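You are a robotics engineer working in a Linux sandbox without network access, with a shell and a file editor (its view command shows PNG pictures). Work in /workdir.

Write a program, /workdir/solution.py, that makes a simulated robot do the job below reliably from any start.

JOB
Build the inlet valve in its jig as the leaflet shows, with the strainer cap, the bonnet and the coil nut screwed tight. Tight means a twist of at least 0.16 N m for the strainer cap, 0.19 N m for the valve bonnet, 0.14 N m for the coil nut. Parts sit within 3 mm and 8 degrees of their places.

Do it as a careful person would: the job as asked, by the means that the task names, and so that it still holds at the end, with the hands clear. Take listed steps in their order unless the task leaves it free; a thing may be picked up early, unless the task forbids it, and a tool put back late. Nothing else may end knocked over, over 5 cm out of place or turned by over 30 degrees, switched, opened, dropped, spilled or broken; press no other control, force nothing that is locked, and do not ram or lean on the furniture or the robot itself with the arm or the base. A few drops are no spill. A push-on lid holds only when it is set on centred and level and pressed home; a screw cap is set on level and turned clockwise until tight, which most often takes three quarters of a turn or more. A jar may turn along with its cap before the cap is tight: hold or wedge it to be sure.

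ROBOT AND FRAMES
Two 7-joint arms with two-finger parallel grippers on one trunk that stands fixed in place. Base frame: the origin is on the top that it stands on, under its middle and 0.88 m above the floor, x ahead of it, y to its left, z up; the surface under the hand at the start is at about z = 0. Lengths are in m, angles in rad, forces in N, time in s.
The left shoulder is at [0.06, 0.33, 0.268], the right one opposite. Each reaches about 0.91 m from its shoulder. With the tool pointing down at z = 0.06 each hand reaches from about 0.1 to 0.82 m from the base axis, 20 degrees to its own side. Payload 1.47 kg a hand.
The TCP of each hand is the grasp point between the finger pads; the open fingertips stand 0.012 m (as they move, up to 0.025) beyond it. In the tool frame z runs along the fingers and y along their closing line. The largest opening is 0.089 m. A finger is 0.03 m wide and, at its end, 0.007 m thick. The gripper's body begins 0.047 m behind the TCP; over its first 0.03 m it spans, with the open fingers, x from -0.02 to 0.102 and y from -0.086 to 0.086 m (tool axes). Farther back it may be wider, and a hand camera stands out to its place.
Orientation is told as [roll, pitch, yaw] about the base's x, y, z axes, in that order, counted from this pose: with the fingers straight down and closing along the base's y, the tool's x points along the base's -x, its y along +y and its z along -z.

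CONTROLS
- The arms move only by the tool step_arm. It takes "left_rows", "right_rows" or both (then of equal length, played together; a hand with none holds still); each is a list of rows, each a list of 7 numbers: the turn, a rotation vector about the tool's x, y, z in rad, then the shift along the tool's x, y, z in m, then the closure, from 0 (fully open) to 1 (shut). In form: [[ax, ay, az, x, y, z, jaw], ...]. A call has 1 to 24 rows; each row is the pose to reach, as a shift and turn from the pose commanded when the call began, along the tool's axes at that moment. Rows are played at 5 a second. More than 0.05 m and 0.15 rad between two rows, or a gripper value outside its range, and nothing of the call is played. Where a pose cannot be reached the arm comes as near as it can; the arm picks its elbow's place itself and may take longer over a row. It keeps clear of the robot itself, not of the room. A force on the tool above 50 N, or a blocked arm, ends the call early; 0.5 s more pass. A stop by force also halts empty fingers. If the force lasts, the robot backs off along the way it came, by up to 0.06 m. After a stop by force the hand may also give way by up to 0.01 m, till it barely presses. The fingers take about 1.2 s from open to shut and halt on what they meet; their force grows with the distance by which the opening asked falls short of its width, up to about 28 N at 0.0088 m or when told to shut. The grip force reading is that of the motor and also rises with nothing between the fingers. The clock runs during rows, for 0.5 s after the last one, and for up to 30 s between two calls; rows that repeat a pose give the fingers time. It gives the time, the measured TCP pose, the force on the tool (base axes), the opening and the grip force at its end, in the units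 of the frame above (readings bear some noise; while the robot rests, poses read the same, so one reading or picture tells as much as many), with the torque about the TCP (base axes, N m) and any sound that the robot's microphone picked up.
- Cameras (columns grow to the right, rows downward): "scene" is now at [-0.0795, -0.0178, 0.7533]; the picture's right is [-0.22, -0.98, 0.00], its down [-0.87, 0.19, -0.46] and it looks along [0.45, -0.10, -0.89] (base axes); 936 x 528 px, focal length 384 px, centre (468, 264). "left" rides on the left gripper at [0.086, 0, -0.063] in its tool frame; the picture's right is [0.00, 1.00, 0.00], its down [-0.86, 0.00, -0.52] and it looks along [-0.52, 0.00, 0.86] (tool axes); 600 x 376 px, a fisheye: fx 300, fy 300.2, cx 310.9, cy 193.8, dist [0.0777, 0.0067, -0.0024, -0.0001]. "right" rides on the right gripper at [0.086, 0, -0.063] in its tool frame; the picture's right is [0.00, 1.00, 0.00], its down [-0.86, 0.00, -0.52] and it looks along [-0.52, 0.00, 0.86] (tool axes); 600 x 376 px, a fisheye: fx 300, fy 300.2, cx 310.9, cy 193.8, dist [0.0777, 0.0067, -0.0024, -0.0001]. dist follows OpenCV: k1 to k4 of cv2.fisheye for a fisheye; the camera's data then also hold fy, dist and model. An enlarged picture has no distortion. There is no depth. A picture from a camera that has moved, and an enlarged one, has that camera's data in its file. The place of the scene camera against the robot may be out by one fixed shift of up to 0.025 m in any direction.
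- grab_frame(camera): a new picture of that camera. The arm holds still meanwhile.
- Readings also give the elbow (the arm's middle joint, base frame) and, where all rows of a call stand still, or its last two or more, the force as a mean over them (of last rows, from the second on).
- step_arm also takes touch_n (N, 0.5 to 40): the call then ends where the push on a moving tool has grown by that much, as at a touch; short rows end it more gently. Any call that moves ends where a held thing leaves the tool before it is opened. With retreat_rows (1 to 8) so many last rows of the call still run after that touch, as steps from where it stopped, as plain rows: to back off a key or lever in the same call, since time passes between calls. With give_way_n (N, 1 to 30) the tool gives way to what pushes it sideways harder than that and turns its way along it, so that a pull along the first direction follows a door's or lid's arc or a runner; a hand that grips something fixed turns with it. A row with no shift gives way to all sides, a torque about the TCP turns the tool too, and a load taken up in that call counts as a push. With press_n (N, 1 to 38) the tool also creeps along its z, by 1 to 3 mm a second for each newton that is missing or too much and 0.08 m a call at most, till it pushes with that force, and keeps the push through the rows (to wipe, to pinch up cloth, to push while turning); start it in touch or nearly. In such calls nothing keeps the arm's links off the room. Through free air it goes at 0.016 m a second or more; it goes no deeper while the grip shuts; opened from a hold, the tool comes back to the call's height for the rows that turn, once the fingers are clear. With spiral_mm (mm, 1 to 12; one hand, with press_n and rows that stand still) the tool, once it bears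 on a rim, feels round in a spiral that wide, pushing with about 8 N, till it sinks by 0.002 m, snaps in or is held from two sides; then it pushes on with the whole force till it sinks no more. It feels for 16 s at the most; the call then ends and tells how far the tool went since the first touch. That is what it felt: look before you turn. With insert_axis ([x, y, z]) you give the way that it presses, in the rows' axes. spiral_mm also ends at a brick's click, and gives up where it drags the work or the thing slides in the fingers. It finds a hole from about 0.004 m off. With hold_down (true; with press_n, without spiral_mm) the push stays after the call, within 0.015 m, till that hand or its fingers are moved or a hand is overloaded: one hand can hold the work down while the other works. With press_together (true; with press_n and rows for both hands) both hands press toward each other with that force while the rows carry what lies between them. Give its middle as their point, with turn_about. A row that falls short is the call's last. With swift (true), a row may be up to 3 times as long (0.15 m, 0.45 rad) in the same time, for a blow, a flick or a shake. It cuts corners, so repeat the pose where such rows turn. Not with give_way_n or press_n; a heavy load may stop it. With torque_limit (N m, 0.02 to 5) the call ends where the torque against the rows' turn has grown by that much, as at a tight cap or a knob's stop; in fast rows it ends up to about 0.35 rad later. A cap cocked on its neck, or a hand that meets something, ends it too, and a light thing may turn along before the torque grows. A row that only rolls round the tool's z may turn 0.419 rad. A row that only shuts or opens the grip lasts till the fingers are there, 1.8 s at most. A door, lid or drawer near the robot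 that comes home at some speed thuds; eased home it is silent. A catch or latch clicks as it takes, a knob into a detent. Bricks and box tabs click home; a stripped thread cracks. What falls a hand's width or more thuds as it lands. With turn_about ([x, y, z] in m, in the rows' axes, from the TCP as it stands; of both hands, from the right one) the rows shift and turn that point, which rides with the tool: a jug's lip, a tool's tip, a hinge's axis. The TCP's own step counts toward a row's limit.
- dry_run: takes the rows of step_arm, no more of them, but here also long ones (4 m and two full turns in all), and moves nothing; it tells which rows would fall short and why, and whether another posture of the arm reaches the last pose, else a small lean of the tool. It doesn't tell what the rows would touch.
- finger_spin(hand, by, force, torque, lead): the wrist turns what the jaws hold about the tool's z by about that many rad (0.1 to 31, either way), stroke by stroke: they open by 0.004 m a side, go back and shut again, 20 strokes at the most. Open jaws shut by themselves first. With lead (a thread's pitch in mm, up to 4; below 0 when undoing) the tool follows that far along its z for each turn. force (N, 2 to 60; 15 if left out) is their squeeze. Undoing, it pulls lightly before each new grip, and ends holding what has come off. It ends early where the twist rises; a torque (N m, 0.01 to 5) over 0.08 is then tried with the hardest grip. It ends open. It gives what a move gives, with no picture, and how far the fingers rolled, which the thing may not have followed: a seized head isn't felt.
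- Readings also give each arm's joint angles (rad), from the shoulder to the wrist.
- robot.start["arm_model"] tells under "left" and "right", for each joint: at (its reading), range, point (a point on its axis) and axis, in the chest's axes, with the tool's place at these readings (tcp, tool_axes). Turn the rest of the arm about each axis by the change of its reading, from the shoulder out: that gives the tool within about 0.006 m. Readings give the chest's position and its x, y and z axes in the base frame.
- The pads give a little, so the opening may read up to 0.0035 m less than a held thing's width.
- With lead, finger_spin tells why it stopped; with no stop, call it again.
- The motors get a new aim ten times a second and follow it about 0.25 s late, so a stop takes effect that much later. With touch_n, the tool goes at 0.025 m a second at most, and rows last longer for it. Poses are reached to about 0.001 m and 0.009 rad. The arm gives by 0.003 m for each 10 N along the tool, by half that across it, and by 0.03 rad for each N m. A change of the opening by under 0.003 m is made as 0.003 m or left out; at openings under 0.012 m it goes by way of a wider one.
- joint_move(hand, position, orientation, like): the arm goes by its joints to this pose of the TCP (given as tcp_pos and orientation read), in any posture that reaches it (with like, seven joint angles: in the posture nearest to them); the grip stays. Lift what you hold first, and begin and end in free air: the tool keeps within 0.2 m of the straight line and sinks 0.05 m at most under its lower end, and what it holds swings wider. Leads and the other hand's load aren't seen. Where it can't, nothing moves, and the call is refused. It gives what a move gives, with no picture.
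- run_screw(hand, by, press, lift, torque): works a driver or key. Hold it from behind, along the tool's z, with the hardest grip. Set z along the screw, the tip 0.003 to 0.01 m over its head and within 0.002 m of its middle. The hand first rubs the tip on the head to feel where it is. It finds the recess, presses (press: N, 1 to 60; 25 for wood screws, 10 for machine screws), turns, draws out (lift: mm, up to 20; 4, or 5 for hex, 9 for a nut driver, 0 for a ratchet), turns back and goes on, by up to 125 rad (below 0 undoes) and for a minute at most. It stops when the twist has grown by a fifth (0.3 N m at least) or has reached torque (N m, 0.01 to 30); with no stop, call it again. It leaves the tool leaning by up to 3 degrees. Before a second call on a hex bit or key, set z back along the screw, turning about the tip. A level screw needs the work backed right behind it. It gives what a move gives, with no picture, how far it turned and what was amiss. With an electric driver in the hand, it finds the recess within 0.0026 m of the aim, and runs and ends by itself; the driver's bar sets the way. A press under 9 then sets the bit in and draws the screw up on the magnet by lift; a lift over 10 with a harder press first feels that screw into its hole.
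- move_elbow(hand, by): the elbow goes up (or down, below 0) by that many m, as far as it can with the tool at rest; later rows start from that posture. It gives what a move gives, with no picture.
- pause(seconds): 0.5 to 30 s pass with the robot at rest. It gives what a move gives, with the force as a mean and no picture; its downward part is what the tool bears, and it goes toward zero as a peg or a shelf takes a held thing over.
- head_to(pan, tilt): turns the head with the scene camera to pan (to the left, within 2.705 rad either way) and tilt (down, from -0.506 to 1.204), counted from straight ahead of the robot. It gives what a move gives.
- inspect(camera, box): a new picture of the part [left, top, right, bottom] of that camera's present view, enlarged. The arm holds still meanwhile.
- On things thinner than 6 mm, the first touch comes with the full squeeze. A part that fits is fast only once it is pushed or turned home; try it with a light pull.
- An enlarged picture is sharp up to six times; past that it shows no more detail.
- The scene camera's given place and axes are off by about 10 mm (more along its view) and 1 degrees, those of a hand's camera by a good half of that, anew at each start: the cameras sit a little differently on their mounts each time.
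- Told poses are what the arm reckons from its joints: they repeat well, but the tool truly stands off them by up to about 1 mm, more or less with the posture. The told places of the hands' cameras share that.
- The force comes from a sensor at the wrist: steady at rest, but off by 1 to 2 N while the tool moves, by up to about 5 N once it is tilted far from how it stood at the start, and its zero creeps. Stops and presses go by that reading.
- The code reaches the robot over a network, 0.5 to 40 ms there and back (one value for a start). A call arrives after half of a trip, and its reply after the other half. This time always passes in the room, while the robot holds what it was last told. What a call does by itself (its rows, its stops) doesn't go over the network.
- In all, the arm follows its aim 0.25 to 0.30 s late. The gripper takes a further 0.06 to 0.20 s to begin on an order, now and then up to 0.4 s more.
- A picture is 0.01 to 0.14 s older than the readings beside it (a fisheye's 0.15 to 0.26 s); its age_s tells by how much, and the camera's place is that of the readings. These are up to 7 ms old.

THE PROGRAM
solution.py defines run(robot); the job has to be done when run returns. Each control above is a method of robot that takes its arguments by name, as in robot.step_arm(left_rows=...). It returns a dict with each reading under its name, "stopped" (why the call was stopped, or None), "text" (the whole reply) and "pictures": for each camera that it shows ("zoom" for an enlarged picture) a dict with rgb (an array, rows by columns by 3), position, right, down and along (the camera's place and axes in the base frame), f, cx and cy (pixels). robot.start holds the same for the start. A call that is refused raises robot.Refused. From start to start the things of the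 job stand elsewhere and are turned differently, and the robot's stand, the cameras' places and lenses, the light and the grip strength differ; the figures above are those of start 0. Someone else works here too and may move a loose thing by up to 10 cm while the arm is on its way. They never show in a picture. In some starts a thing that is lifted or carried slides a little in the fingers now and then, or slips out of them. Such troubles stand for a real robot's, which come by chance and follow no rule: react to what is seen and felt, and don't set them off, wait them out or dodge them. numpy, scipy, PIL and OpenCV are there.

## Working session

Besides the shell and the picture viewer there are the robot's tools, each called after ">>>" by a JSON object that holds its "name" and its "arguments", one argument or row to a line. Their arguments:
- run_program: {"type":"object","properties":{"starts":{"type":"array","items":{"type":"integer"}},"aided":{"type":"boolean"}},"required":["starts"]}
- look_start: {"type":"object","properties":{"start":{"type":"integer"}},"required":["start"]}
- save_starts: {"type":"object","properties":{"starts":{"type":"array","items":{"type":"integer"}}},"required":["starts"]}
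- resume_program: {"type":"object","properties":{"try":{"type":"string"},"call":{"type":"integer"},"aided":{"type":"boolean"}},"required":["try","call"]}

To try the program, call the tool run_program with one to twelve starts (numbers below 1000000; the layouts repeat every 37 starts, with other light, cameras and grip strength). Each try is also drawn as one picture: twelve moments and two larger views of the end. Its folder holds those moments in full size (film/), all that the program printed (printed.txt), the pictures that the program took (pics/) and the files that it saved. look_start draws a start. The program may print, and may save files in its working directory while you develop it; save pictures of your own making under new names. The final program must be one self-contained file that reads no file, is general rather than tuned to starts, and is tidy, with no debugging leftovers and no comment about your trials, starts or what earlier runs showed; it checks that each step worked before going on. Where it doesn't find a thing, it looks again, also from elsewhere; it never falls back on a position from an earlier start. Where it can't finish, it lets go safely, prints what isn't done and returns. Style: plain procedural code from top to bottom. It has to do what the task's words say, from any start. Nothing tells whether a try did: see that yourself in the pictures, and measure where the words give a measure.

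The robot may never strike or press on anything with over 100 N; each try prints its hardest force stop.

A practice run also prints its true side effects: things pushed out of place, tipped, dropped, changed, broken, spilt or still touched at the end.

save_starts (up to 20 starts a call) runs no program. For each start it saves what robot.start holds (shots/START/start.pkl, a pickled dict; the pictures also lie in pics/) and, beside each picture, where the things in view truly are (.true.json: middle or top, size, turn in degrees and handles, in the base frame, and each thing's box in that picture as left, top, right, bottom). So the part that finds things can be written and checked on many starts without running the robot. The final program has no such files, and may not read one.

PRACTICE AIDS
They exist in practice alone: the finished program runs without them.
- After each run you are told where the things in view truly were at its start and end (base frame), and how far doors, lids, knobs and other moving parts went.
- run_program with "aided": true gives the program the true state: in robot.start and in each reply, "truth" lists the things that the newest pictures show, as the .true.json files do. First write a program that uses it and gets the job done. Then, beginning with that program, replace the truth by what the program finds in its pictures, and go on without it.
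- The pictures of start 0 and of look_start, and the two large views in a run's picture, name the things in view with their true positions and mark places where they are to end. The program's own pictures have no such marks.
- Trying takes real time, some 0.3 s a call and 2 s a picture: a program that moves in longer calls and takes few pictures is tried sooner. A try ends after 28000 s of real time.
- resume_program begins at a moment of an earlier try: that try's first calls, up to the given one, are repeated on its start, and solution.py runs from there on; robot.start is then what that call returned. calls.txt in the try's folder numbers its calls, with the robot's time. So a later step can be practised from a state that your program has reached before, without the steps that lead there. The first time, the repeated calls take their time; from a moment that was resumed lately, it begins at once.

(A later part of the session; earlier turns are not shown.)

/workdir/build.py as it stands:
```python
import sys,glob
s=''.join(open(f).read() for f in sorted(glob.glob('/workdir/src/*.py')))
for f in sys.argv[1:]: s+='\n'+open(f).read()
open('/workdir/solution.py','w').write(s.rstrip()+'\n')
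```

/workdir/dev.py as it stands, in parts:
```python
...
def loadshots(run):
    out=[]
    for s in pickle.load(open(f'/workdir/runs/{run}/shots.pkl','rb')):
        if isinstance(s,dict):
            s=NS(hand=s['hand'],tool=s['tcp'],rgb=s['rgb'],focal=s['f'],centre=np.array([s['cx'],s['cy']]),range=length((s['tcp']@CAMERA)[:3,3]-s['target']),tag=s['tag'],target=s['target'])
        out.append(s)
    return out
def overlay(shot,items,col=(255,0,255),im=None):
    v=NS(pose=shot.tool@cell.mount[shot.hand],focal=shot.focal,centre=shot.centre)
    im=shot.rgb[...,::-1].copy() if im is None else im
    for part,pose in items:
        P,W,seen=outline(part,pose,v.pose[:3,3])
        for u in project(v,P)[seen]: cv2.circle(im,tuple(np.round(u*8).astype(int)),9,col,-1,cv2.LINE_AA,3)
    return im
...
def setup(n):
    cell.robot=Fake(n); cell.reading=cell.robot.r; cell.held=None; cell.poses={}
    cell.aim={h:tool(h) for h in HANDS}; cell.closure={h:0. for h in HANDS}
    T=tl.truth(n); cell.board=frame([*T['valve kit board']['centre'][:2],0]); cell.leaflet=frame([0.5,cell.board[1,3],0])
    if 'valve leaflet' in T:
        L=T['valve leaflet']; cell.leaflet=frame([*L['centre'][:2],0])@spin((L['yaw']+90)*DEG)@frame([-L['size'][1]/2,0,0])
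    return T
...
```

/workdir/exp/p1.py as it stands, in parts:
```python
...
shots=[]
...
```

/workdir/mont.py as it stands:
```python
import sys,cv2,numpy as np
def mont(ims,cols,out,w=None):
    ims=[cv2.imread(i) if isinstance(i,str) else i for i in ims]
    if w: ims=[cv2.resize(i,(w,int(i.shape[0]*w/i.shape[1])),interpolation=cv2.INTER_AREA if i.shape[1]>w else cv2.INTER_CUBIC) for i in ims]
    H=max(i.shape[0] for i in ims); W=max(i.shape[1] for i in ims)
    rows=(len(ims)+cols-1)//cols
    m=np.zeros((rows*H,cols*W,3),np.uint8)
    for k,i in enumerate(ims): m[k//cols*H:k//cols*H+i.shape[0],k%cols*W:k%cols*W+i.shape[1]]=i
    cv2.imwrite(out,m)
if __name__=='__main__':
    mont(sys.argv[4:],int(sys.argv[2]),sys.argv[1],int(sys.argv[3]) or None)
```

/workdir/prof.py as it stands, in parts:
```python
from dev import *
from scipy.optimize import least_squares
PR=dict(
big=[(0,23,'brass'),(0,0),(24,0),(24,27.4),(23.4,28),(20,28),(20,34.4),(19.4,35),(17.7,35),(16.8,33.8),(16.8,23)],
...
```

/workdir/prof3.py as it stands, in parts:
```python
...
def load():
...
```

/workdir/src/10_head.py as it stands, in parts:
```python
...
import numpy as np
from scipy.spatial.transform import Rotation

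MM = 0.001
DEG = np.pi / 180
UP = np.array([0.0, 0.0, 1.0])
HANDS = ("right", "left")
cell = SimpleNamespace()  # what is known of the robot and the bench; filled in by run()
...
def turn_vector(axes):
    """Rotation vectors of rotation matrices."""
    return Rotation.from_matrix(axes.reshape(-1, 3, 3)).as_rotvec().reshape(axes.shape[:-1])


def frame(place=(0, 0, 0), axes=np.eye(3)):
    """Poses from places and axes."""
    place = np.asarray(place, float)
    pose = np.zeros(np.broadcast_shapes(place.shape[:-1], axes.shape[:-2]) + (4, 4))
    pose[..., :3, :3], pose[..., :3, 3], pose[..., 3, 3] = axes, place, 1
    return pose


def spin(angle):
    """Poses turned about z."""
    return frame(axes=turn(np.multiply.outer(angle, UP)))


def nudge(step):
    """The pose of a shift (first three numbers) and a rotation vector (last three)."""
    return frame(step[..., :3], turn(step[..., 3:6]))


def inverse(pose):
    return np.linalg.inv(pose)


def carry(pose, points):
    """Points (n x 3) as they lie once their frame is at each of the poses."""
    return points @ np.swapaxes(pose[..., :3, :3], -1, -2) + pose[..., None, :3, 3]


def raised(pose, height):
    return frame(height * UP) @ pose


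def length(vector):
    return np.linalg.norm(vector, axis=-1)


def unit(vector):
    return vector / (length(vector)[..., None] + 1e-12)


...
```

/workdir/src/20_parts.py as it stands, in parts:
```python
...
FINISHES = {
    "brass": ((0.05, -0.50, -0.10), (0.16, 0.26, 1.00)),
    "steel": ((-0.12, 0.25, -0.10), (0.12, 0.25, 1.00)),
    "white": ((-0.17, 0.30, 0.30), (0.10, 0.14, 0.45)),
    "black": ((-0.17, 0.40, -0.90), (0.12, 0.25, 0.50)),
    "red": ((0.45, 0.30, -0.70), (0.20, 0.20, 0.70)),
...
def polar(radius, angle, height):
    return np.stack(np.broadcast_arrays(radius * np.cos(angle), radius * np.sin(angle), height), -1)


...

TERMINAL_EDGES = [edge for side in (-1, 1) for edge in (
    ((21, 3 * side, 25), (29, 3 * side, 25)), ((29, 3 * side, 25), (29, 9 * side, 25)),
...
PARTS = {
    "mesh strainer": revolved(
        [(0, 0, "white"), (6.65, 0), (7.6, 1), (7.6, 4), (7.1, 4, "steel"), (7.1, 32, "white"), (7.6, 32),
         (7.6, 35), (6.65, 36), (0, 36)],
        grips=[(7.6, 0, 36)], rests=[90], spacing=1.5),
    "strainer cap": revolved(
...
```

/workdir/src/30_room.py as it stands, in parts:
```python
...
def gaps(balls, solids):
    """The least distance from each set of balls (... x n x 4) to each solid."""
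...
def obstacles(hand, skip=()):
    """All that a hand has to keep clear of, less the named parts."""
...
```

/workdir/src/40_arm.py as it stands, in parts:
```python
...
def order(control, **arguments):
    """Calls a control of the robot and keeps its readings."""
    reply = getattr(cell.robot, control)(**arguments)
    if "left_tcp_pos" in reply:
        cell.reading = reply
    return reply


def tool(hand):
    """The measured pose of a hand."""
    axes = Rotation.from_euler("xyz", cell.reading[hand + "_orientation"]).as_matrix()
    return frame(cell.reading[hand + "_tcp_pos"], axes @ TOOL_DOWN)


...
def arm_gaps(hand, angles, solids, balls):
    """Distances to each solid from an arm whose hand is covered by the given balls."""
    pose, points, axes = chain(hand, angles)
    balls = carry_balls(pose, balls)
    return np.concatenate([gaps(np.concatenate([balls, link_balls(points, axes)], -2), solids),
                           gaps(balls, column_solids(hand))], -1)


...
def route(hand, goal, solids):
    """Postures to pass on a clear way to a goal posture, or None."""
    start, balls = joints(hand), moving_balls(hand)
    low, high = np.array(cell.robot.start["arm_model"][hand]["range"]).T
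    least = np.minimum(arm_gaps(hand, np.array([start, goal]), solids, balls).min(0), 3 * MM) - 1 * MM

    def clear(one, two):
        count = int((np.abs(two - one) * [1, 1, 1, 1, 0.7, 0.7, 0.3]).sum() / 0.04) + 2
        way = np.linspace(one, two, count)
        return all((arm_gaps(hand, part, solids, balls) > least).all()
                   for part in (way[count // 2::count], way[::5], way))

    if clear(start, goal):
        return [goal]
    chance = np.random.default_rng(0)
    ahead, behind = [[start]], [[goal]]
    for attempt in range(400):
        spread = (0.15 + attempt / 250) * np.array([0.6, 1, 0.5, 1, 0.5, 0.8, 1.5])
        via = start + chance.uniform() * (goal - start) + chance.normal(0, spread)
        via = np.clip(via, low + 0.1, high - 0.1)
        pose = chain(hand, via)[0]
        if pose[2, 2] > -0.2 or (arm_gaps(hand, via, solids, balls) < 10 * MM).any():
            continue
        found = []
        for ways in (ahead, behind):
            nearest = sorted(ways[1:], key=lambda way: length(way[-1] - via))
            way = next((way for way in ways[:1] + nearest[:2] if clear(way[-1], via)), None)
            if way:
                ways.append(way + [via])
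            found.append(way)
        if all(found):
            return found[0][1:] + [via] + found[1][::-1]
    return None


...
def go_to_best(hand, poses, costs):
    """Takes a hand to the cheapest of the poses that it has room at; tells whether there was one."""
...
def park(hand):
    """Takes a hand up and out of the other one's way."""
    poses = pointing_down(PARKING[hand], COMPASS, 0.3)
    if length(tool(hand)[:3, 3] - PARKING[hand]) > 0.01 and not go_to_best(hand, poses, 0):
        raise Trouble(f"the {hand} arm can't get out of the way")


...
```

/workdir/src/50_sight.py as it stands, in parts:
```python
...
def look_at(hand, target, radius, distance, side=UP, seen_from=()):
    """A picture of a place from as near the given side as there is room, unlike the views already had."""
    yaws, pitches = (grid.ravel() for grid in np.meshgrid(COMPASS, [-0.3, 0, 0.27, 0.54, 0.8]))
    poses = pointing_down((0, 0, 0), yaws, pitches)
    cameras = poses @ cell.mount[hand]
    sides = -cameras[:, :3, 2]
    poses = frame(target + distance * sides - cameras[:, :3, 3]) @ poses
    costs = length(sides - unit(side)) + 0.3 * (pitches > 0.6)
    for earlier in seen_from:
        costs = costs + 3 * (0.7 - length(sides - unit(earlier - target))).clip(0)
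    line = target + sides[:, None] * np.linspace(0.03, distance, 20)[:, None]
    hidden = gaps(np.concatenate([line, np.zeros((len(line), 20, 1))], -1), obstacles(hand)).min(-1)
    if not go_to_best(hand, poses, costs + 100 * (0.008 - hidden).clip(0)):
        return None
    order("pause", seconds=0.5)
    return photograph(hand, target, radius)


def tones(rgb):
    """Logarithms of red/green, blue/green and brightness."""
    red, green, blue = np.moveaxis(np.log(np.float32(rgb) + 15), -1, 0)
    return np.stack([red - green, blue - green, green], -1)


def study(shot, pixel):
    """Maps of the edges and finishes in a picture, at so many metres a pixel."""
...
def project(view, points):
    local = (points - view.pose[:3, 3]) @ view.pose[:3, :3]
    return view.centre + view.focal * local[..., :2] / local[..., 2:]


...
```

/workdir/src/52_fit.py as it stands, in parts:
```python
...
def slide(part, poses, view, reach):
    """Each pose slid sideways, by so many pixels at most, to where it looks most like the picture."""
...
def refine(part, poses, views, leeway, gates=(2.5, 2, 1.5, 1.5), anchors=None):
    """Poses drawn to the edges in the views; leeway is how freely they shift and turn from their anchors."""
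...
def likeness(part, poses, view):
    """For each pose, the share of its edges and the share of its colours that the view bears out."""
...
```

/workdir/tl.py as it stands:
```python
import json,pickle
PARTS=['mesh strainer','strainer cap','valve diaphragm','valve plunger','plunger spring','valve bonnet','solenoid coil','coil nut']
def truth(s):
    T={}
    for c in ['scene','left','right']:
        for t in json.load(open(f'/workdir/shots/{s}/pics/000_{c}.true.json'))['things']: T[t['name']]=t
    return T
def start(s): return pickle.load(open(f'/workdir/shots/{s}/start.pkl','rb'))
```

```bash
cd /workdir; cat > exp/p2.py <<'E'
import pickle, time
def run(robot):
    t0=time.time(); shots=[]
    cell.robot=robot; cell.reading=robot.start; cell.held=None; cell.poses={}; cell.board=cell.leaflet=None
    cell.aim={h:tool(h) for h in HANDS}; cell.closure={h:0. for h in HANDS}; cell.mount={h:CAMERA for h in HANDS}
    TT={}
    def truth():
        tr=cell.reading.get('truth') or []
        for t in (tr['things'] if isinstance(tr,dict) else tr): TT[t['name']]=t
    def keep(s,tag,target):
        truth()
        if s: s.tag=tag; s.target=np.array(target); shots.append(s)
        else: print('no view',tag,target)
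    truth()
    P=np.array([0.3,-0.1,0.]); keep(look_at('left',P,0.4,0.55),'over',P); order('pause',seconds=0.5); truth()
    cell.board=frame([*TT['valve kit board']['centre'][:2],0])
    park('right')
    P=carry(cell.board,np.array([[0.2,0,0]]))[0]; keep(look_at('left',P,0.35,0.48,side=np.array([-0.4,0,1])),'leaflet',P); order('pause',seconds=0.5); truth()
    L=TT['valve leaflet']; cell.leaflet=frame([*L['centre'][:2],0])@spin((L['yaw']+90)*DEG)@frame([-L['size'][1]/2,0,0])
    V=carry(cell.board,np.array([[-0.035,0.006,0.047]]))[0]
    for h in ('left','right'):
        if h=='right': park('left')
        for lean,az,d in [(31,180,0.3),(31,90,0.17),(0,0,0.2),(31,0,0.18),(48,-45,0.26),(31,-90,0.17)]:
            keep(look_at(h,V,0.075,d,side=polar(np.sin(lean*DEG),az*DEG,np.cos(lean*DEG))),'valve',V)
    for x,y in [(-.095,-.175),(.095,-.175),(.095,0),(.095,.175),(-.095,.175),(-.095,0)]:
        P=carry(cell.board,np.array([[x,y,0.012]]))[0]; keep(look_at('right',P,0.135,0.36),'tile',P)
    for s in shots: s.rgb=cv2.imencode('.png',s.rgb)[1]
    pickle.dump(shots,open('shots.pkl','wb')); pickle.dump(TT,open('truth.pkl','wb')); print(len(shots),time.time()-t0,cell.reading['t'])
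E
python3 - <<'E'
s=open('dev.py').read()
s=s.replace("        out.append(s)","        if s.rgb.ndim<3: s.rgb=cv2.imdecode(s.rgb,1)\n        out.append(s)")
s=s.replace("cell.board=frame([*T['valve kit board']['centre'][:2],0]);","cell.board=frame([0.3,-0.17 if n%37 in(16,20,28,32) else -0.12,0]);")
open('dev.py','w').write(s)
E
cat > t1.py <<'E'
from dev import *
import dev; dev.photograph=lambda h,t,r: True
for n in range(37):
    T=setup(n); B,L=cell.board,cell.leaflet; cell.board=cell.leaflet=None; t=time.time(); out=[]
    def la(h,*a,**k):
        n0=len(cell.robot.log); r=look_at(h,*a,**k); c=tool(h)@CAMERA; out.append(f"{len(cell.robot.log)-n0 if r else 'X'}:{np.degrees(np.arccos(-c[2,2])):.0f}")
    la('left',np.array([0.3,-0.1,0.]),0.4,0.55); cell.board=B; n0=len(cell.robot.log); park('right'); out.append(f'p{len(cell.robot.log)-n0}')
    la('left',carry(B,np.array([[0.2,0,0]]))[0],0.35,0.48,side=np.array([-0.4,0,1])); cell.leaflet=L
    V=carry(cell.board,np.array([[-0.035,0.006,0.047]]))[0]
    for h in ('left','right'):
        if h=='right': park('left')
        for lean,az,d in [(31,180,0.3),(31,90,0.17),(0,0,0.2),(31,0,0.18),(48,-45,0.26),(31,-90,0.17)]:
            la(h,V,0.075,d,side=polar(np.sin(lean*DEG),az*DEG,np.cos(lean*DEG)))
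        out.append('|')
    for x,y in [(-.095,-.175),(.095,-.175),(.095,0),(.095,.175),(-.095,.175),(-.095,0)]:
        la('right',carry(cell.board,np.array([[x,y,0.012]]))[0],0.135,0.36)
    if n%3==2 or 'X' in ''.join(out): print(n,*out,round(time.time()-t,1))
E
python3 t1.py; python3 build.py exp/p2.py
```

```text
2 1:16 p5 2:48 1:31 1:31 2:0 2:31 2:48 2:31 | 2:31 1:31 1:0 1:31 1:48 1:31 | 2:0 1:0 1:0 1:0 2:0 1:0 0.7
5 1:16 p4 2:48 1:31 1:31 2:0 2:31 2:48 2:31 | 2:31 1:31 1:0 1:31 1:48 1:31 | 2:0 1:0 1:0 1:0 2:0 1:0 0.7
8 2:16 p2 2:48 1:31 1:31 2:0 2:31 2:48 2:31 | 2:31 1:31 1:0 1:31 1:48 1:31 | 2:0 1:0 1:0 1:0 2:0 1:0 0.5
11 1:16 p3 2:48 1:31 1:31 2:0 2:31 2:48 2:31 | 2:31 1:31 1:0 1:31 1:48 1:31 | 2:0 1:0 1:0 1:0 2:0 1:0 0.6
14 2:16 p2 2:48 1:31 1:31 2:0 2:31 2:48 2:31 | 2:31 1:31 1:0 1:31 1:48 1:31 | 2:0 1:0 1:0 1:0 2:0 1:0 0.5
17 1:16 p6 2:48 1:31 1:31 2:0 2:31 2:48 2:31 | 2:31 1:31 1:0 1:31 1:48 1:31 | 2:0 1:0 1:0 1:0 2:0 1:0 0.7
20 1:16 p2 2:48 1:31 1:31 2:0 2:31 2:48 2:31 | 2:31 1:31 1:0 1:31 1:48 1:31 | 2:0 1:0 1:0 1:0 1:0 1:0 0.6
23 2:16 p3 2:48 1:31 1:31 2:0 2:31 2:48 2:31 | 2:31 1:31 1:0 1:31 1:48 1:31 | 2:0 1:0 1:0 1:0 2:0 1:0 0.8
26 1:16 p6 2:48 1:31 1:31 2:0 2:31 2:48 2:31 | 2:31 1:31 1:0 1:31 1:48 1:31 | 2:0 1:0 1:0 1:0 2:0 1:0 0.6
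29 1:16 p3 2:48 1:31 1:31 2:0 2:31 2:48 2:31 | 2:31 1:31 1:0 1:31 1:48 1:31 | 2:0 1:0 1:0 1:0 2:0 1:0 0.6
32 1:16 p3 2:48 1:31 1:31 2:0 2:31 2:48 2:31 | 2:31 1:31 1:0 1:31 1:48 1:31 | 2:0 1:0 1:0 1:0 1:0 1:0 0.6
35 1:16 p4 2:48 1:31 1:31 2:0 2:31 2:48 2:31 | 2:31 1:31 1:0 1:31 1:48 1:31 | 2:0 1:0 1:0 1:0 2:0 1:0 0.7
```

```bash
cd /workdir; python3 - <<'E'
s=open('src/50_sight.py').read()
a=s.index('    line = target + sides'); b=s.index('        return None\n    order("pause"')
s=s[:a]+'''    line = np.pad(target + sides[:, None] * np.geomspace(0.008, distance, 25)[:, None], ((0, 0), (0, 0), (0, 1)))
    solids = obstacles(hand)
    beside = gaps(np.r_[target, 0][None], solids)
    hidden = ((beside.clip(max=0.01) - gaps(line, solids)) * (beside > 0)).max(-1).clip(0)
    if not go_to_best(hand, poses, costs + 100 * hidden):
'''+s[b:]
open('src/50_sight.py','w').write(s)
s=open('src/40_arm.py').read()
s=s.replace("solids, balls).min(0), 3 * MM) - 1 * MM","solids, balls).min(0), 15 * MM)\n    least = np.minimum(least - 1 * MM, 0.7 * least)")
s=s.replace("(arm_gaps(hand, via, solids, balls) < 10 * MM).any()","(arm_gaps(hand, via, solids, balls) < 20 * MM).any()")
open('src/40_arm.py','w').write(s)
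E
python3 t1.py | head -5; python3 build.py exp/p2.py
```

```text
2 1:0 p5 1:31 1:31 1:31 2:0 2:31 2:48 2:31 | 2:31 1:31 1:0 1:31 1:48 1:31 | 2:0 1:0 1:0 1:0 2:0 2:0 0.7
5 1:0 p5 1:31 1:31 1:31 2:0 2:31 2:48 2:31 | 2:31 1:31 1:0 1:31 1:48 1:31 | 2:0 1:0 1:0 1:0 2:0 2:0 0.7
8 2:16 p2 1:31 1:31 1:31 2:0 2:31 2:48 2:31 | 2:31 1:31 1:0 1:31 1:48 1:31 | 2:0 1:0 1:0 1:0 2:0 2:0 0.6
11 1:0 p3 1:31 1:31 1:31 2:0 2:31 2:48 2:31 | 2:31 1:31 1:0 1:31 1:48 1:31 | 2:0 1:0 1:0 1:0 2:0 2:0 0.6
14 1:0 p2 1:31 1:31 1:31 2:0 2:31 2:48 2:31 | 2:31 1:31 1:0 1:31 1:48 1:31 | 2:0 1:0 1:0 1:0 2:0 2:0 0.6
```

>>> {"name": "run_program", "arguments": {
  "starts": [37,41,53,57,60,65],
  "aided": true
}}

```text
start 37: the program ran to its end; ended at 84 s after 75 calls; force stops 0; side effects: none; picture: runs/013_start37/film.png
truly, at the start (base frame, m): mesh strainer middle [0.171, 0.058, 0.03], turned -110.0 degrees; valve diaphragm middle [0.197, -0.247, 0.022], turned 102.0 degrees; valve plunger middle [0.464, -0.255, 0.006], turned -86.0 degrees; plunger spring middle [0.174, -0.007, 0.02], turned 120.0 degrees; solenoid coil middle [0.294, -0.266, 0.03], turned -44.0 degrees; strainer cap middle [0.183, -0.143, 0.024], turned 159.0 degrees; valve bonnet middle [0.394, -0.005, 0.029], turned 140.0 degrees; coil nut middle [0.353, -0.359, 0.019], turned -169.0 degrees; power switch middle [0.314, -0.445, 0.246], turned to 0.0 degrees (shut 0.0, open 70.0); humidity dial middle [0.315, -0.485, 0.348], turned to 0.0 degrees (shut 0.0, open 270.0); blower switch middle [0.314, -0.525, 0.246], turned to 0.0 degrees (shut 0.0, open 70.0); valve leaflet middle [0.624, -0.166, 0.133], turned -78.0 degrees; water valve lever middle [0.206, -0.475, 0.065], turned to 0.0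 degrees (shut 0.0, open 90.0); valve kit board middle [0.3, -0.12, 0.015], turned -90.0 degrees; inlet valve body middle [0.265, -0.119, 0.03], turned -90.0 degrees; water panel carton middle [0.323, 0.338, 0.082], turned -90.0 degrees
truly, at the end (base frame, m): mesh strainer middle [0.171, 0.058, 0.03], turned -110.0 degrees; valve diaphragm middle [0.197, -0.247, 0.022], turned 102.0 degrees; valve plunger middle [0.464, -0.255, 0.006], turned -86.0 degrees; plunger spring middle [0.174, -0.007, 0.02], turned 120.0 degrees; solenoid coil middle [0.294, -0.266, 0.03], turned -44.0 degrees; strainer cap middle [0.183, -0.143, 0.024], turned 159.0 degrees; valve bonnet middle [0.394, -0.005, 0.029], turned 140.0 degrees; coil nut middle [0.353, -0.359, 0.019], turned -169.0 degrees; inlet valve body middle [0.265, -0.119, 0.03], turned -90.0 degrees; valve kit board middle [0.3, -0.12, 0.015], turned -90.0 degrees; water panel carton middle [0.323, 0.338, 0.082], turned -90.0 degrees; new pad frame middle [0.392, 0.421, 0.029], turned -92.0 degrees; humidity dial middle [0.315, -0.485, 0.348], turned to 0.0 degrees (shut 0.0, open 270.0); water valve lever middle [0.206, -0.475, 0.065], turned to 0.0 degrees (shut 0.0, open 90.0)
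truly, parts that move: power switch turns from 0 (shut) to 70 (open) degrees: 0 at the start, 0 to 0 on the way, 0 at the end; humidity dial turns from 0 (shut) to 270 (open) degrees: 0 at the start, 0 to 0 on the way, 0 at the end; blower switch turns from 0 (shut) to 70 (open) degrees: 0 at the start, 0 to 0 on the way, 0 at the end; water valve lever turns from 0 (shut) to 90 (open) degrees: 0 at the start, 0 to 0 on the way, 0 at the end
20 60.11901807785034 83.5

start 41: the program ran to its end; ended at 80 s after 75 calls; force stops 0; side effects: none; picture: runs/013_start41/film.png
truly, at the start (base frame, m): mesh strainer middle [0.203, -0.103, 0.03], turned 96.0 degrees; valve diaphragm middle [0.114, -0.167, 0.012], turned -175.0 degrees; valve plunger middle [0.286, 0.04, 0.033], turned -141.0 degrees; plunger spring middle [0.236, 0.018, 0.02], turned -52.0 degrees; solenoid coil middle [0.4, -0.205, 0.03], turned 156.0 degrees; strainer cap middle [0.196, -0.212, 0.024], turned 121.0 degrees; valve bonnet middle [0.096, -0.062, 0.017], turned 132.0 degrees; coil nut middle [0.202, -0.357, 0.019], turned 122.0 degrees; power switch middle [0.314, -0.445, 0.246], turned to 0.0 degrees (shut 0.0, open 70.0); humidity dial middle [0.315, -0.485, 0.348], turned to 0.0 degrees (shut 0.0, open 270.0); blower switch middle [0.314, -0.525, 0.246], turned to 0.0 degrees (shut 0.0, open 70.0); inlet valve body middle [0.265, -0.119, 0.03], turned -90.0 degrees; valve kit board middle [0.3, -0.12, 0.015], turned -90.0 degrees; valve leaflet middle [0.621, -0.133, 0.133], turned -103.0 degrees; water valve lever middle [0.206, -0.475, 0.065], turned to 0.0 degrees (shut 0.0, open 90.0); water panel carton middle [0.323, 0.338, 0.082], turned -90.0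 degrees
truly, at the end (base frame, m): mesh strainer middle [0.203, -0.103, 0.03], turned 96.0 degrees; valve diaphragm middle [0.114, -0.167, 0.012], turned -175.0 degrees; valve plunger middle [0.286, 0.04, 0.033], turned -141.0 degrees; plunger spring middle [0.236, 0.018, 0.02], turned -52.0 degrees; solenoid coil middle [0.4, -0.205, 0.03], turned 156.0 degrees; strainer cap middle [0.196, -0.212, 0.024], turned 121.0 degrees; valve bonnet middle [0.096, -0.062, 0.017], turned 132.0 degrees; coil nut middle [0.202, -0.357, 0.019], turned 122.0 degrees; inlet valve body middle [0.265, -0.119, 0.03], turned -90.0 degrees; valve kit board middle [0.3, -0.12, 0.015], turned -90.0 degrees; water panel carton middle [0.323, 0.338, 0.082], turned -90.0 degrees; new pad frame middle [0.392, 0.421, 0.029], turned -92.0 degrees; humidity dial middle [0.315, -0.485, 0.348], turned to 0.0 degrees (shut 0.0, open 270.0); water valve lever middle [0.206, -0.475, 0.065], turned to 0.0 degrees (shut 0.0, open 90.0)
truly, parts that move: power switch turns from 0 (shut) to 70 (open) degrees: 0 at the start, 0 to 0 on the way, 0 at the end; humidity dial turns from 0 (shut) to 270 (open) degrees: 0 at the start, 0 to 0 on the way, 0 at the end; blower switch turns from 0 (shut) to 70 (open) degrees: 0 at the start, 0 to 0 on the way, 0 at the end; water valve lever turns from 0 (shut) to 90 (open) degrees: 0 at the start, 0 to 0 on the way, 0 at the end
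20 58.08188056945801 80.0

start 53: the program ran to its end; ended at 88 s after 76 calls; force stops 0; side effects: none; picture: runs/013_start53/film.png
truly, at the start (base frame, m): mesh strainer middle [0.356, -0.004, 0.03], turned -20.0 degrees; valve diaphragm middle [0.186, -0.058, 0.022], turned -67.0 degrees; valve plunger middle [0.277, -0.044, 0.033], turned 116.0 degrees; plunger spring middle [0.282, -0.419, 0.008], turned -121.0 degrees; solenoid coil middle [0.221, -0.453, 0.019], turned 170.0 degrees; strainer cap middle [0.323, -0.18, 0.024], turned 87.0 degrees; valve bonnet middle [0.478, -0.158, 0.017], turned -91.0 degrees; coil nut middle [0.352, -0.118, 0.019], turned 58.0 degrees; humidifier door middle [0.268, -0.839, 0.297], turned to 0.1 degrees (shut 0.0, open 112.0); power switch middle [0.314, -0.495, 0.246], turned to 0.0 degrees (shut 0.0, open 70.0); water valve lever middle [0.206, -0.525, 0.065], turned to 0.0 degrees (shut 0.0, open 90.0); inlet valve body middle [0.265, -0.169, 0.03], turned -90.0 degrees; valve kit board middle [0.3, -0.17, 0.015], turned -90.0 degrees; valve leaflet middle [0.611, -0.192, 0.133], turned -82.0 degrees; water panel carton middle [0.323, 0.288, 0.082], turned -90.0 degrees
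truly, at the end (base frame, m): mesh strainer middle [0.356, -0.004, 0.03], turned -20.0 degrees; valve diaphragm middle [0.186, -0.058, 0.022], turned -67.0 degrees; valve plunger middle [0.277, -0.044, 0.033], turned 116.0 degrees; plunger spring middle [0.282, -0.419, 0.008], turned -121.0 degrees; solenoid coil middle [0.221, -0.453, 0.019], turned 170.0 degrees; strainer cap middle [0.323, -0.18, 0.024], turned 87.0 degrees; valve bonnet middle [0.478, -0.158, 0.017], turned -91.0 degrees; coil nut middle [0.352, -0.118, 0.019], turned 58.0 degrees; inlet valve body middle [0.265, -0.169, 0.03], turned -90.0 degrees; valve kit board middle [0.3, -0.17, 0.015], turned -90.0 degrees; water panel carton middle [0.323, 0.288, 0.082], turned -90.0 degrees; new pad frame middle [0.392, 0.371, 0.029], turned -92.0 degrees; power switch middle [0.314, -0.495, 0.246], turned to 0.0 degrees (shut 0.0, open 70.0); humidity dial middle [0.315, -0.535, 0.348], turned to 0.0 degrees (shut 0.0, open 270.0); valve leaflet middle [0.611, -0.192, 0.133], turned -82.0 degrees; water valve lever middle [0.206, -0.525, 0.065], turned to 0.0 degrees (shut 0.0, open 90.0)
truly, parts that move: humidifier door turns from 0 (shut) to 112 (open) degrees: 0.1 at the start, 0.1 to 0.1 on the way, 0.1 at the end; power switch turns from 0 (shut) to 70 (open) degrees: 0 at the start, 0 to 0 on the way, 0 at the end; water valve lever turns from 0 (shut) to 90 (open) degrees: 0 at the start, 0 to 0 on the way, 0 at the end; humidity dial turns from 0 (shut) to 270 (open) degrees: 0 at the start, 0 to 0 on the way, 0 at the end
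20 62.537517786026 88.2

start 57: the program ran to its end; ended at 83 s after 75 calls; force stops 0; side effects: none; picture: runs/013_start57/film.png
truly, at the start (base frame, m): mesh strainer middle [0.135, -0.107, 0.008], turned -90.0 degrees; valve diaphragm middle [0.226, 0.078, 0.018], turned -113.0 degrees; valve plunger middle [0.166, -0.149, 0.033], turned 22.0 degrees; plunger spring middle [0.288, 0.08, 0.008], turned -174.0 degrees; solenoid coil middle [0.378, -0.097, 0.03], turned -85.0 degrees; strainer cap middle [0.342, 0.088, 0.016], turned 4.0 degrees; valve bonnet middle [0.197, -0.036, 0.029], turned 4.0 degrees; coil nut middle [0.187, -0.26, 0.019], turned 90.0 degrees; humidifier door middle [0.268, -0.839, 0.297], turned to 0.1 degrees (shut 0.0, open 112.0); humidity dial middle [0.315, -0.535, 0.348], turned to 0.0 degrees (shut 0.0, open 270.0); blower switch middle [0.314, -0.575, 0.246], turned to 0.0 degrees (shut 0.0, open 70.0); power switch middle [0.314, -0.495, 0.246], turned to 0.0 degrees (shut 0.0, open 70.0); valve leaflet middle [0.618, -0.052, 0.133], turned -84.0 degrees; water valve lever middle [0.206, -0.525, 0.065], turned to 0.0 degrees (shut 0.0, open 90.0); valve kit board middle [0.3, -0.17, 0.015], turned -90.0 degrees; inlet valve body middle [0.265, -0.169, 0.03], turned -90.0 degrees
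truly, at the end (base frame, m): mesh strainer middle [0.135, -0.107, 0.008], turned -90.0 degrees; valve diaphragm middle [0.226, 0.078, 0.018], turned -113.0 degrees; valve plunger middle [0.166, -0.149, 0.033], turned 22.0 degrees; plunger spring middle [0.288, 0.08, 0.008], turned -174.0 degrees; solenoid coil middle [0.378, -0.097, 0.03], turned -85.0 degrees; strainer cap middle [0.342, 0.088, 0.016], turned 4.0 degrees; valve bonnet middle [0.197, -0.036, 0.029], turned 4.0 degrees; coil nut middle [0.187, -0.26, 0.019], turned 90.0 degrees; inlet valve body middle [0.265, -0.169, 0.03], turned -90.0 degrees; valve kit board middle [0.3, -0.17, 0.015], turned -90.0 degrees; water panel carton middle [0.323, 0.288, 0.082], turned -90.0 degrees; new pad frame middle [0.392, 0.371, 0.029], turned -92.0 degrees; power switch middle [0.314, -0.495, 0.246], turned to 0.0 degrees (shut 0.0, open 70.0); humidity dial middle [0.315, -0.535, 0.348], turned to 0.0 degrees (shut 0.0, open 270.0); valve leaflet middle [0.618, -0.052, 0.133], turned -84.0 degrees; water valve lever middle [0.206, -0.525, 0.065], turned to 0.0 degrees (shut 0.0, open 90.0)
truly, parts that move: humidifier door turns from 0 (shut) to 112 (open) degrees: 0.1 at the start, 0.1 to 0.1 on the way, 0.1 at the end; humidity dial turns from 0 (shut) to 270 (open) degrees: 0 at the start, 0 to 0 on the way, 0 at the end; blower switch turns from 0 (shut) to 70 (open) degrees: 0 at the start, 0 to 0 on the way, 0 at the end; power switch turns from 0 (shut) to 70 (open) degrees: 0 at the start, 0 to 0 on the way, 0 at the end; water valve lever turns from 0 (shut) to 90 (open) degrees: 0 at the start, 0 to 0 on the way, 0 at the end
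20 59.69148087501526 82.6

start 60: the program ran to its end; ended at 82 s after 76 calls; force stops 0; side effects: none; picture: runs/013_start60/film.png
truly, at the start (base frame, m): mesh strainer middle [0.415, 0.142, 0.008], turned 0.0 degrees; valve diaphragm middle [0.324, -0.115, 0.022], turned -180.0 degrees; valve plunger middle [0.447, 0.067, 0.021], turned 28.0 degrees; plunger spring middle [0.219, -0.37, 0.006], turned -167.0 degrees; solenoid coil middle [0.295, 0.032, 0.03], turned 38.0 degrees; strainer cap middle [0.133, -0.098, 0.016], turned -83.0 degrees; valve bonnet middle [0.402, 0.025, 0.029], turned -56.0 degrees; coil nut middle [0.165, -0.038, 0.019], turned 108.0 degrees; water panel carton middle [0.323, 0.338, 0.082], turned -90.0 degrees; inlet valve body middle [0.265, -0.119, 0.03], turned -90.0 degrees; new pad frame middle [0.392, 0.421, 0.029], turned -92.0 degrees; valve kit board middle [0.3, -0.12, 0.015], turned -90.0 degrees; power switch middle [0.314, -0.445, 0.246], turned to 0.0 degrees (shut 0.0, open 70.0); valve leaflet middle [0.622, -0.054, 0.133], turned -82.0 degrees; humidity dial middle [0.315, -0.485, 0.348], turned to 0.0 degrees (shut 0.0, open 270.0); blower switch middle [0.314, -0.525, 0.246], turned to 0.0 degrees (shut 0.0, open 70.0)
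truly, at the end (base frame, m): mesh strainer middle [0.415, 0.142, 0.008], turned 0.0 degrees; valve diaphragm middle [0.324, -0.115, 0.022], turned -180.0 degrees; valve plunger middle [0.447, 0.067, 0.021], turned 28.0 degrees; plunger spring middle [0.219, -0.37, 0.006], turned -167.0 degrees; solenoid coil middle [0.295, 0.032, 0.03], turned 38.0 degrees; strainer cap middle [0.133, -0.098, 0.016], turned -83.0 degrees; valve bonnet middle [0.402, 0.025, 0.029], turned -56.0 degrees; coil nut middle [0.165, -0.038, 0.019], turned 108.0 degrees; inlet valve body middle [0.265, -0.119, 0.03], turned -90.0 degrees; valve kit board middle [0.3, -0.12, 0.015], turned -90.0 degrees; water panel carton middle [0.323, 0.338, 0.082], turned -90.0 degrees; new pad frame middle [0.392, 0.421, 0.029], turned -92.0 degrees; humidity dial middle [0.315, -0.485, 0.348], turned to 0.0 degrees (shut 0.0, open 270.0); water valve lever middle [0.206, -0.475, 0.065], turned to 0.0 degrees (shut 0.0, open 90.0)
truly, parts that move: power switch turns from 0 (shut) to 70 (open) degrees: 0 at the start, 0 to 0 on the way, 0 at the end; humidity dial turns from 0 (shut) to 270 (open) degrees: 0 at the start, 0 to 0 on the way, 0 at the end; blower switch turns from 0 (shut) to 70 (open) degrees: 0 at the start, 0 to 0 on the way, 0 at the end; water valve lever turns from 0 (shut) to 90 (open) degrees: 0 at the start, 0 to 0 on the way, 0 at the end
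20 60.39271402359009 82.4

start 65: the program ran to its end; ended at 82 s after 73 calls; force stops 0; side effects: none; picture: runs/013_start65/film.png
truly, at the start (base frame, m): mesh strainer middle [0.206, -0.103, 0.03], turned -16.0 degrees; valve diaphragm middle [0.452, 0.012, 0.016], turned -73.0 degrees; valve plunger middle [0.461, -0.276, 0.006], turned -90.0 degrees; plunger spring middle [0.343, -0.15, 0.02], turned 159.0 degrees; solenoid coil middle [0.167, -0.255, 0.03], turned 58.0 degrees; strainer cap middle [0.382, -0.014, 0.024], turned 51.0 degrees; valve bonnet middle [0.295, 0.008, 0.029], turned -135.0 degrees; coil nut middle [0.15, -0.111, 0.012], turned -70.0 degrees; power switch middle [0.314, -0.495, 0.246], turned to 0.0 degrees (shut 0.0, open 70.0); humidity dial middle [0.315, -0.535, 0.348], turned to 0.0 degrees (shut 0.0, open 270.0); blower switch middle [0.314, -0.575, 0.246], turned to 0.0 degrees (shut 0.0, open 70.0); valve leaflet middle [0.605, -0.118, 0.133], turned -96.0 degrees; inlet valve body middle [0.265, -0.169, 0.03], turned -90.0 degrees; valve kit board middle [0.3, -0.17, 0.015], turned -90.0 degrees; water valve lever middle [0.206, -0.525, 0.065], turned to 0.0 degrees (shut 0.0, open 90.0); water panel carton middle [0.323, 0.288, 0.082], turned -90.0 degrees
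truly, at the end (base frame, m): mesh strainer middle [0.206, -0.103, 0.03], turned -16.0 degrees; valve diaphragm middle [0.452, 0.012, 0.016], turned -73.0 degrees; valve plunger middle [0.461, -0.276, 0.006], turned -90.0 degrees; plunger spring middle [0.343, -0.15, 0.02], turned 159.0 degrees; solenoid coil middle [0.167, -0.255, 0.03], turned 58.0 degrees; strainer cap middle [0.382, -0.014, 0.024], turned 51.0 degrees; valve bonnet middle [0.295, 0.008, 0.029], turned -135.0 degrees; coil nut middle [0.15, -0.111, 0.012], turned -70.0 degrees; inlet valve body middle [0.265, -0.169, 0.03], turned -90.0 degrees; valve kit board middle [0.3, -0.17, 0.015], turned -90.0 degrees; water panel carton middle [0.323, 0.288, 0.082], turned -90.0 degrees; new pad frame middle [0.392, 0.371, 0.029], turned -92.0 degrees; power switch middle [0.314, -0.495, 0.246], turned to 0.0 degrees (shut 0.0, open 70.0); valve leaflet middle [0.605, -0.118, 0.133], turned -96.0 degrees; water valve lever middle [0.206, -0.525, 0.065], turned to 0.0 degrees (shut 0.0, open 90.0)
truly, parts that move: power switch turns from 0 (shut) to 70 (open) degrees: 0 at the start, 0 to 0 on the way, 0 at the end; humidity dial turns from 0 (shut) to 270 (open) degrees: 0 at the start, 0 to 0 on the way, 0 at the end; blower switch turns from 0 (shut) to 70 (open) degrees: 0 at the start, 0 to 0 on the way, 0 at the end; water valve lever turns from 0 (shut) to 90 (open) degrees: 0 at the start, 0 to 0 on the way, 0 at the end
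20 58.73337173461914 81.5
```

```bash
cd /workdir; python3 - <<'E'
s=open('src/20_parts.py').read()
s=s.replace('''TERMINAL_EDGES =''','''def sheet(*corners, patches=()):
    """A flat thing as points on the straight edges between its corners, and on patches of a finish."""
    edges = [(np.add(start, share * np.subtract(end, start)), unit(np.subtract(end, start)))
             for start, end in zip(corners, corners[1:])
             for share in np.arange(0.005, 1, 0.01 / length(np.subtract(end, start)))]
    skin = [(np.hypot(x, y), z, 0, 1, np.arctan2(y, x), list(FINISHES).index(finish)) for x, y, z, finish in patches]
    return SimpleNamespace(edges=np.array(edges), flanks=np.zeros((0, 4)), skin=np.reshape(skin, (-1, 6)),
                           radius=0, half=0, spacing=1, inside=np.zeros((1, 1)))


BOARD = sheet((0.14, 0.24, 0), (-0.14, 0.24, 0), (-0.14, -0.24, 0), (0.14, -0.24, 0), (0.14, 0.24, 0))
LEAFLET = sheet((0.02, 0.21, 0.055), (0, 0.21, 0), (0, -0.21, 0), (0.02, -0.21, 0.055),
                patches=[(x, y, z, finish) for y in np.linspace(-0.2, 0.2, 21)
                         for x, z, finish in ((0.003, 0.008, "white"), (-0.012, 0, "black"))])

TERMINAL_EDGES =''')
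open('src/20_parts.py','w').write(s)
s=open('src/10_head.py').read()
s=s.replace("from scipy.spatial","from scipy.optimize import least_squares\nfrom scipy.spatial")
open('src/10_head.py','w').write(s)
E
cat > src/55_bench.py <<'E'


# ---------------------------------------------------------------- finding the bench and the cameras' mounts

VALVE = frame([-0.035, 0.006, 0.0295])  # midway between the middles of the ports, from the board's middle
PORTS = {"large port": frame([0, -0.034, 0]), "small port": frame([0, 0.034, 0])}


def fit_sheet(thing, shot, place):
    """The pose of the board or the leaflet, looked for around a place, and how well it fits."""
    poses = np.concatenate([frame(place + lift * UP) @ spin(np.arange(-30, 31, 2) * DEG) for lift in (-0.015, 0, 0.015)])
    poses, matches = slide(thing, poses, study(shot, 4 * MM), 45)
    poses = poses[np.argsort(-matches)[:6]]
    for pixel in (4 * MM, 2 * MM):
        view = study(shot, pixel)
        poses = refine(thing, poses, [view], np.array([0.02, 0.02, 0.01, 1e-4, 1e-4, 0.1]))
    edges, colours = likeness(thing, poses, view)
    return poses[(edges + colours).argmax()], edges[(edges + colours).argmax()]


def fit_mount(hand, shots):
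    """Works out where a hand's camera sits, and where the valve is, from pictures of the empty ports."""
    def ports(guess):
        return cell.board @ VALVE @ frame(guess[6:9]) @ spin(guess[9]) @ np.array(list(PORTS.values()))

    def necks(poses):
        return carry(poses, PARTS["large port"].half * UP[None])[:, 0]

    def misses(guess):
        for shot, view in zip(shots, views):
            view.pose = shot.tool @ CAMERA @ nudge(guess[:6])
        errors = [project(view, necks(ports(guess))) - pixels for view, pixels in zip(views, sightings)]
        return np.r_[np.ravel(errors) * pixel, 0.2 * guess[8]] / MM

    guess = np.zeros(10)
    for pixel, reaches, depths in ((1.2 * MM, (28, 7), np.arange(-24, 25, 8)), (0.6 * MM, (7, 7), [-3, 0, 3]),
                                   (0.3 * MM, (3, 3), [0]), (0.3 * MM, (2, 2), [0])):
        cell.mount[hand] = CAMERA @ nudge(guess[:6])
        views, sightings = [study(shot, pixel) for shot in shots], []
        for view in views:
            found, drift = [], np.zeros(3)
            for name, pose, reach in zip(PORTS, ports(guess), reaches):
                poses = frame(drift + np.outer(depths, view.pose[:3, 2]) * MM) @ pose
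                poses, matches = slide(PARTS[name], poses, view, reach)
                found.append(refine(PARTS[name], poses[[matches.argmax()]], [view], leeway(5 * pixel, 0.5 * DEG))[0])
                drift = found[-1][:3, 3] - pose[:3, 3]
            sightings.append(project(view, necks(np.array(found))))
        guess = least_squares(misses, guess, x_scale=MM, loss="soft_l1", f_scale=0.5 * pixel / MM).x
    cell.mount[hand] = CAMERA @ nudge(guess[:6])
    cell.poses.update(zip(PORTS, ports(guess)))
    return misses(guess).std() * MM
E
cat >> src/52_fit.py <<'E'


def leeway(shift, swing):
    return np.r_[np.broadcast_to(shift, 3), np.broadcast_to(swing, 3)]
E
cat > t1.py <<'E'
from dev import *
ims=[]
for d in sorted(glob.glob('runs/013_*')):
    S=loadshots(d[5:]); TT=pickle.load(open(d+'/truth.pkl','rb')); cell.poses={}; t=time.time()
    cell.mount={h:CAMERA for h in HANDS}; cell.wood={h:np.array([.16,-.32,4.9]) for h in HANDS}
    b,e=fit_sheet(BOARD,S[0],np.array([0.3,-0.1,0.012])); print(d,'board',b[:3,3].round(4),np.degrees(np.arctan2(b[1,0],b[0,0])).round(1),e.round(2),TT['valve kit board']['centre'])
    cell.board=raised(b,-b[2,3])
    for h in('left','right'):
        V=[s for s in S if s.tag=='valve' and s.hand==h]
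        cell.wood[h]=np.median(np.vstack([tones(s.rgb).reshape(-1,3)[::50] for s in V]),0)
        r=fit_mount(h,V); m=inverse(CAMERA)@cell.mount[h]
        print('   ',h,round(r*1000,2),(m[:3,3]*1000).round(1),(turn_vector(m[:3,:3])*1000).round(1),(cell.poses['large port'][:3,3]*1000).round(1),(cell.poses['small port'][:3,3]*1000).round(1),cell.wood[h].round(2))
    b,e=fit_sheet(BOARD,S[0],np.array([0.3,-0.1,0.012])); print('    board',b[:3,3].round(4),np.degrees(np.arctan2(b[1,0],b[0,0])).round(1),e.round(2))
    l,e=fit_sheet(LEAFLET,S[1],carry(cell.board,np.array([[0.22,0,0]]))[0]); L=TT['valve leaflet']; lt=frame([*L['centre'][:2],0])@spin((L['yaw']+90)*DEG)@frame([-L['size'][1]/2,0,0])
    print('    leaflet',l[:3,3].round(3),np.degrees(np.arctan2(l[1,0],l[0,0])).round(1),e.round(2),lt[:3,3].round(3),L['yaw']+90,round(time.time()-t,1))
    ims+=[overlay(S[0],[(BOARD,b)]),overlay(S[1],[(LEAFLET,l)])]
    pickle.dump((cell.board,l,cell.mount,cell.wood,cell.poses),open(d+'/cal.pkl','wb'))
mont(ims[:8],4,'pics/a.png',450)
E
python3 t1.py
```

```text
runs/013_start37 board [ 0.299  -0.1094 -0.0036] -0.0 0.89 [0.3, -0.12, 0.015]
    left 0.05 [ -1.6  -4.5 -14.2] [  3.2 -10.4   3.3] [ 264.7 -148.    29.5] [264.9 -80.   29.5] [ 0.18 -0.34  4.95]
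    right 0.13 [-0.5 -0.3 -6.7] [5.7 5.4 5.3] [ 264.1 -148.6   29.7] [264.4 -80.6  29.7] [ 0.18 -0.33  4.99]
    board [ 0.2998 -0.1201  0.0109] -0.2 0.92
    leaflet [ 0.538 -0.184 -0.012] 11.9 0.9 [ 0.53  -0.186  0.   ] 12.0 4.2
runs/013_start41 board [ 0.2953 -0.1148  0.0213] 0.0 0.94 [0.3, -0.12, 0.015]
    left 0.13 [-3.2 -3.4 10. ] [-7.1 -6.3  4.2] [ 265.1 -148.    29.4] [265.3 -80.   29.4] [ 0.16 -0.3   4.77]
    right 0.07 [  0.2   2.6 -11.2] [ 0.6 -0.7  2.2] [ 265.1 -148.2   29.6] [265.  -80.2  29.6] [ 0.19 -0.34  4.85]
    board [ 0.3005 -0.1192  0.0113] -0.2 0.94
    leaflet [ 0.529 -0.112  0.001] -13.5 0.94 [ 0.527 -0.111  0.   ] -13.0 4.2
runs/013_start53 board [ 0.3042 -0.1803  0.0085] 0.1 0.97 [0.3, -0.17, 0.015]
    left 0.14 [11.2  0.3 -3.3] [-7.2 -2.4 13. ] [ 264.  -198.3   29.8] [ 264.7 -130.3   29.8] [ 0.1  -0.26  4.95]
    right 0.11 [-0.7  0.8  2.9] [3.6 6.5 2.6] [ 264.7 -198.    29.5] [ 265.  -130.    29.5] [ 0.17 -0.3   4.96]
    board [ 0.2994 -0.17    0.0114] -0.7 0.97
    leaflet [ 0.517 -0.206 -0.   ] 7.8 0.88 [ 0.515 -0.205  0.   ] 8.0 4.1
runs/013_start57 board [ 0.3002 -0.1683  0.0014] -0.5 0.91 [0.3, -0.17, 0.015]
    left 0.1 [-1.  -1.4 -9.8] [-0.3 -1.7 -0.2] [ 264.9 -198.1   29.7] [ 265.4 -130.1   29.7] [ 0.17 -0.31  4.84]
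    right 0.07 [-2.8 -0.3  6.4] [ 5.8 -5.1  2.3] [ 264.7 -198.1   29.5] [ 265.2 -130.1   29.5] [ 0.14 -0.31  5.  ]
    board [ 0.2998 -0.1707  0.0114] -0.5 0.91
    leaflet [ 0.524 -0.06   0.003] 5.2 0.96 [ 0.522 -0.062  0.   ] 6.0 4.5
runs/013_start60 board [ 0.2933 -0.1175  0.0188] 0.5 0.89 [0.3, -0.12, 0.015]
    left 0.09 [-0.2 -3.6 11.3] [-10.5   3.9  14.2] [ 264.5 -148.3   29.3] [264.6 -80.3  29.3] [ 0.18 -0.32  5.  ]
    right 0.14 [-6.3 -5.4 -2.8] [-2.7 -4.6  6.8] [ 264.7 -148.1   28.9] [264.5 -80.1  28.9] [ 0.19 -0.31  5.06]
    board [ 0.2995 -0.1214  0.0114] -0.0 0.94
    leaflet [ 0.529 -0.068  0.   ] 8.0 0.94 [ 0.526 -0.067  0.   ] 8.0 4.4
runs/013_start65 board [ 0.2964 -0.1815  0.0125] -0.5 0.87 [0.3, -0.17, 0.015]
    left 0.11 [ 2.9 -2.5  1.1] [-17.1   6.2 -10. ] [ 264.  -198.5   28. ] [ 263.8 -130.5   28. ] [ 0.2  -0.31  4.88]
    right 0.06 [ 5.2  5.1 -6.1] [-0.9 -3.6  6.9] [ 264.9 -198.    29.5] [ 265.2 -130.    29.5] [ 0.16 -0.28  4.84]
    board [ 0.2977 -0.1707  0.0093] 0.1 0.9
    leaflet [ 0.511 -0.108 -0.001] -5.8 0.93 [ 0.509 -0.108  0.   ] -6.0 4.1
```

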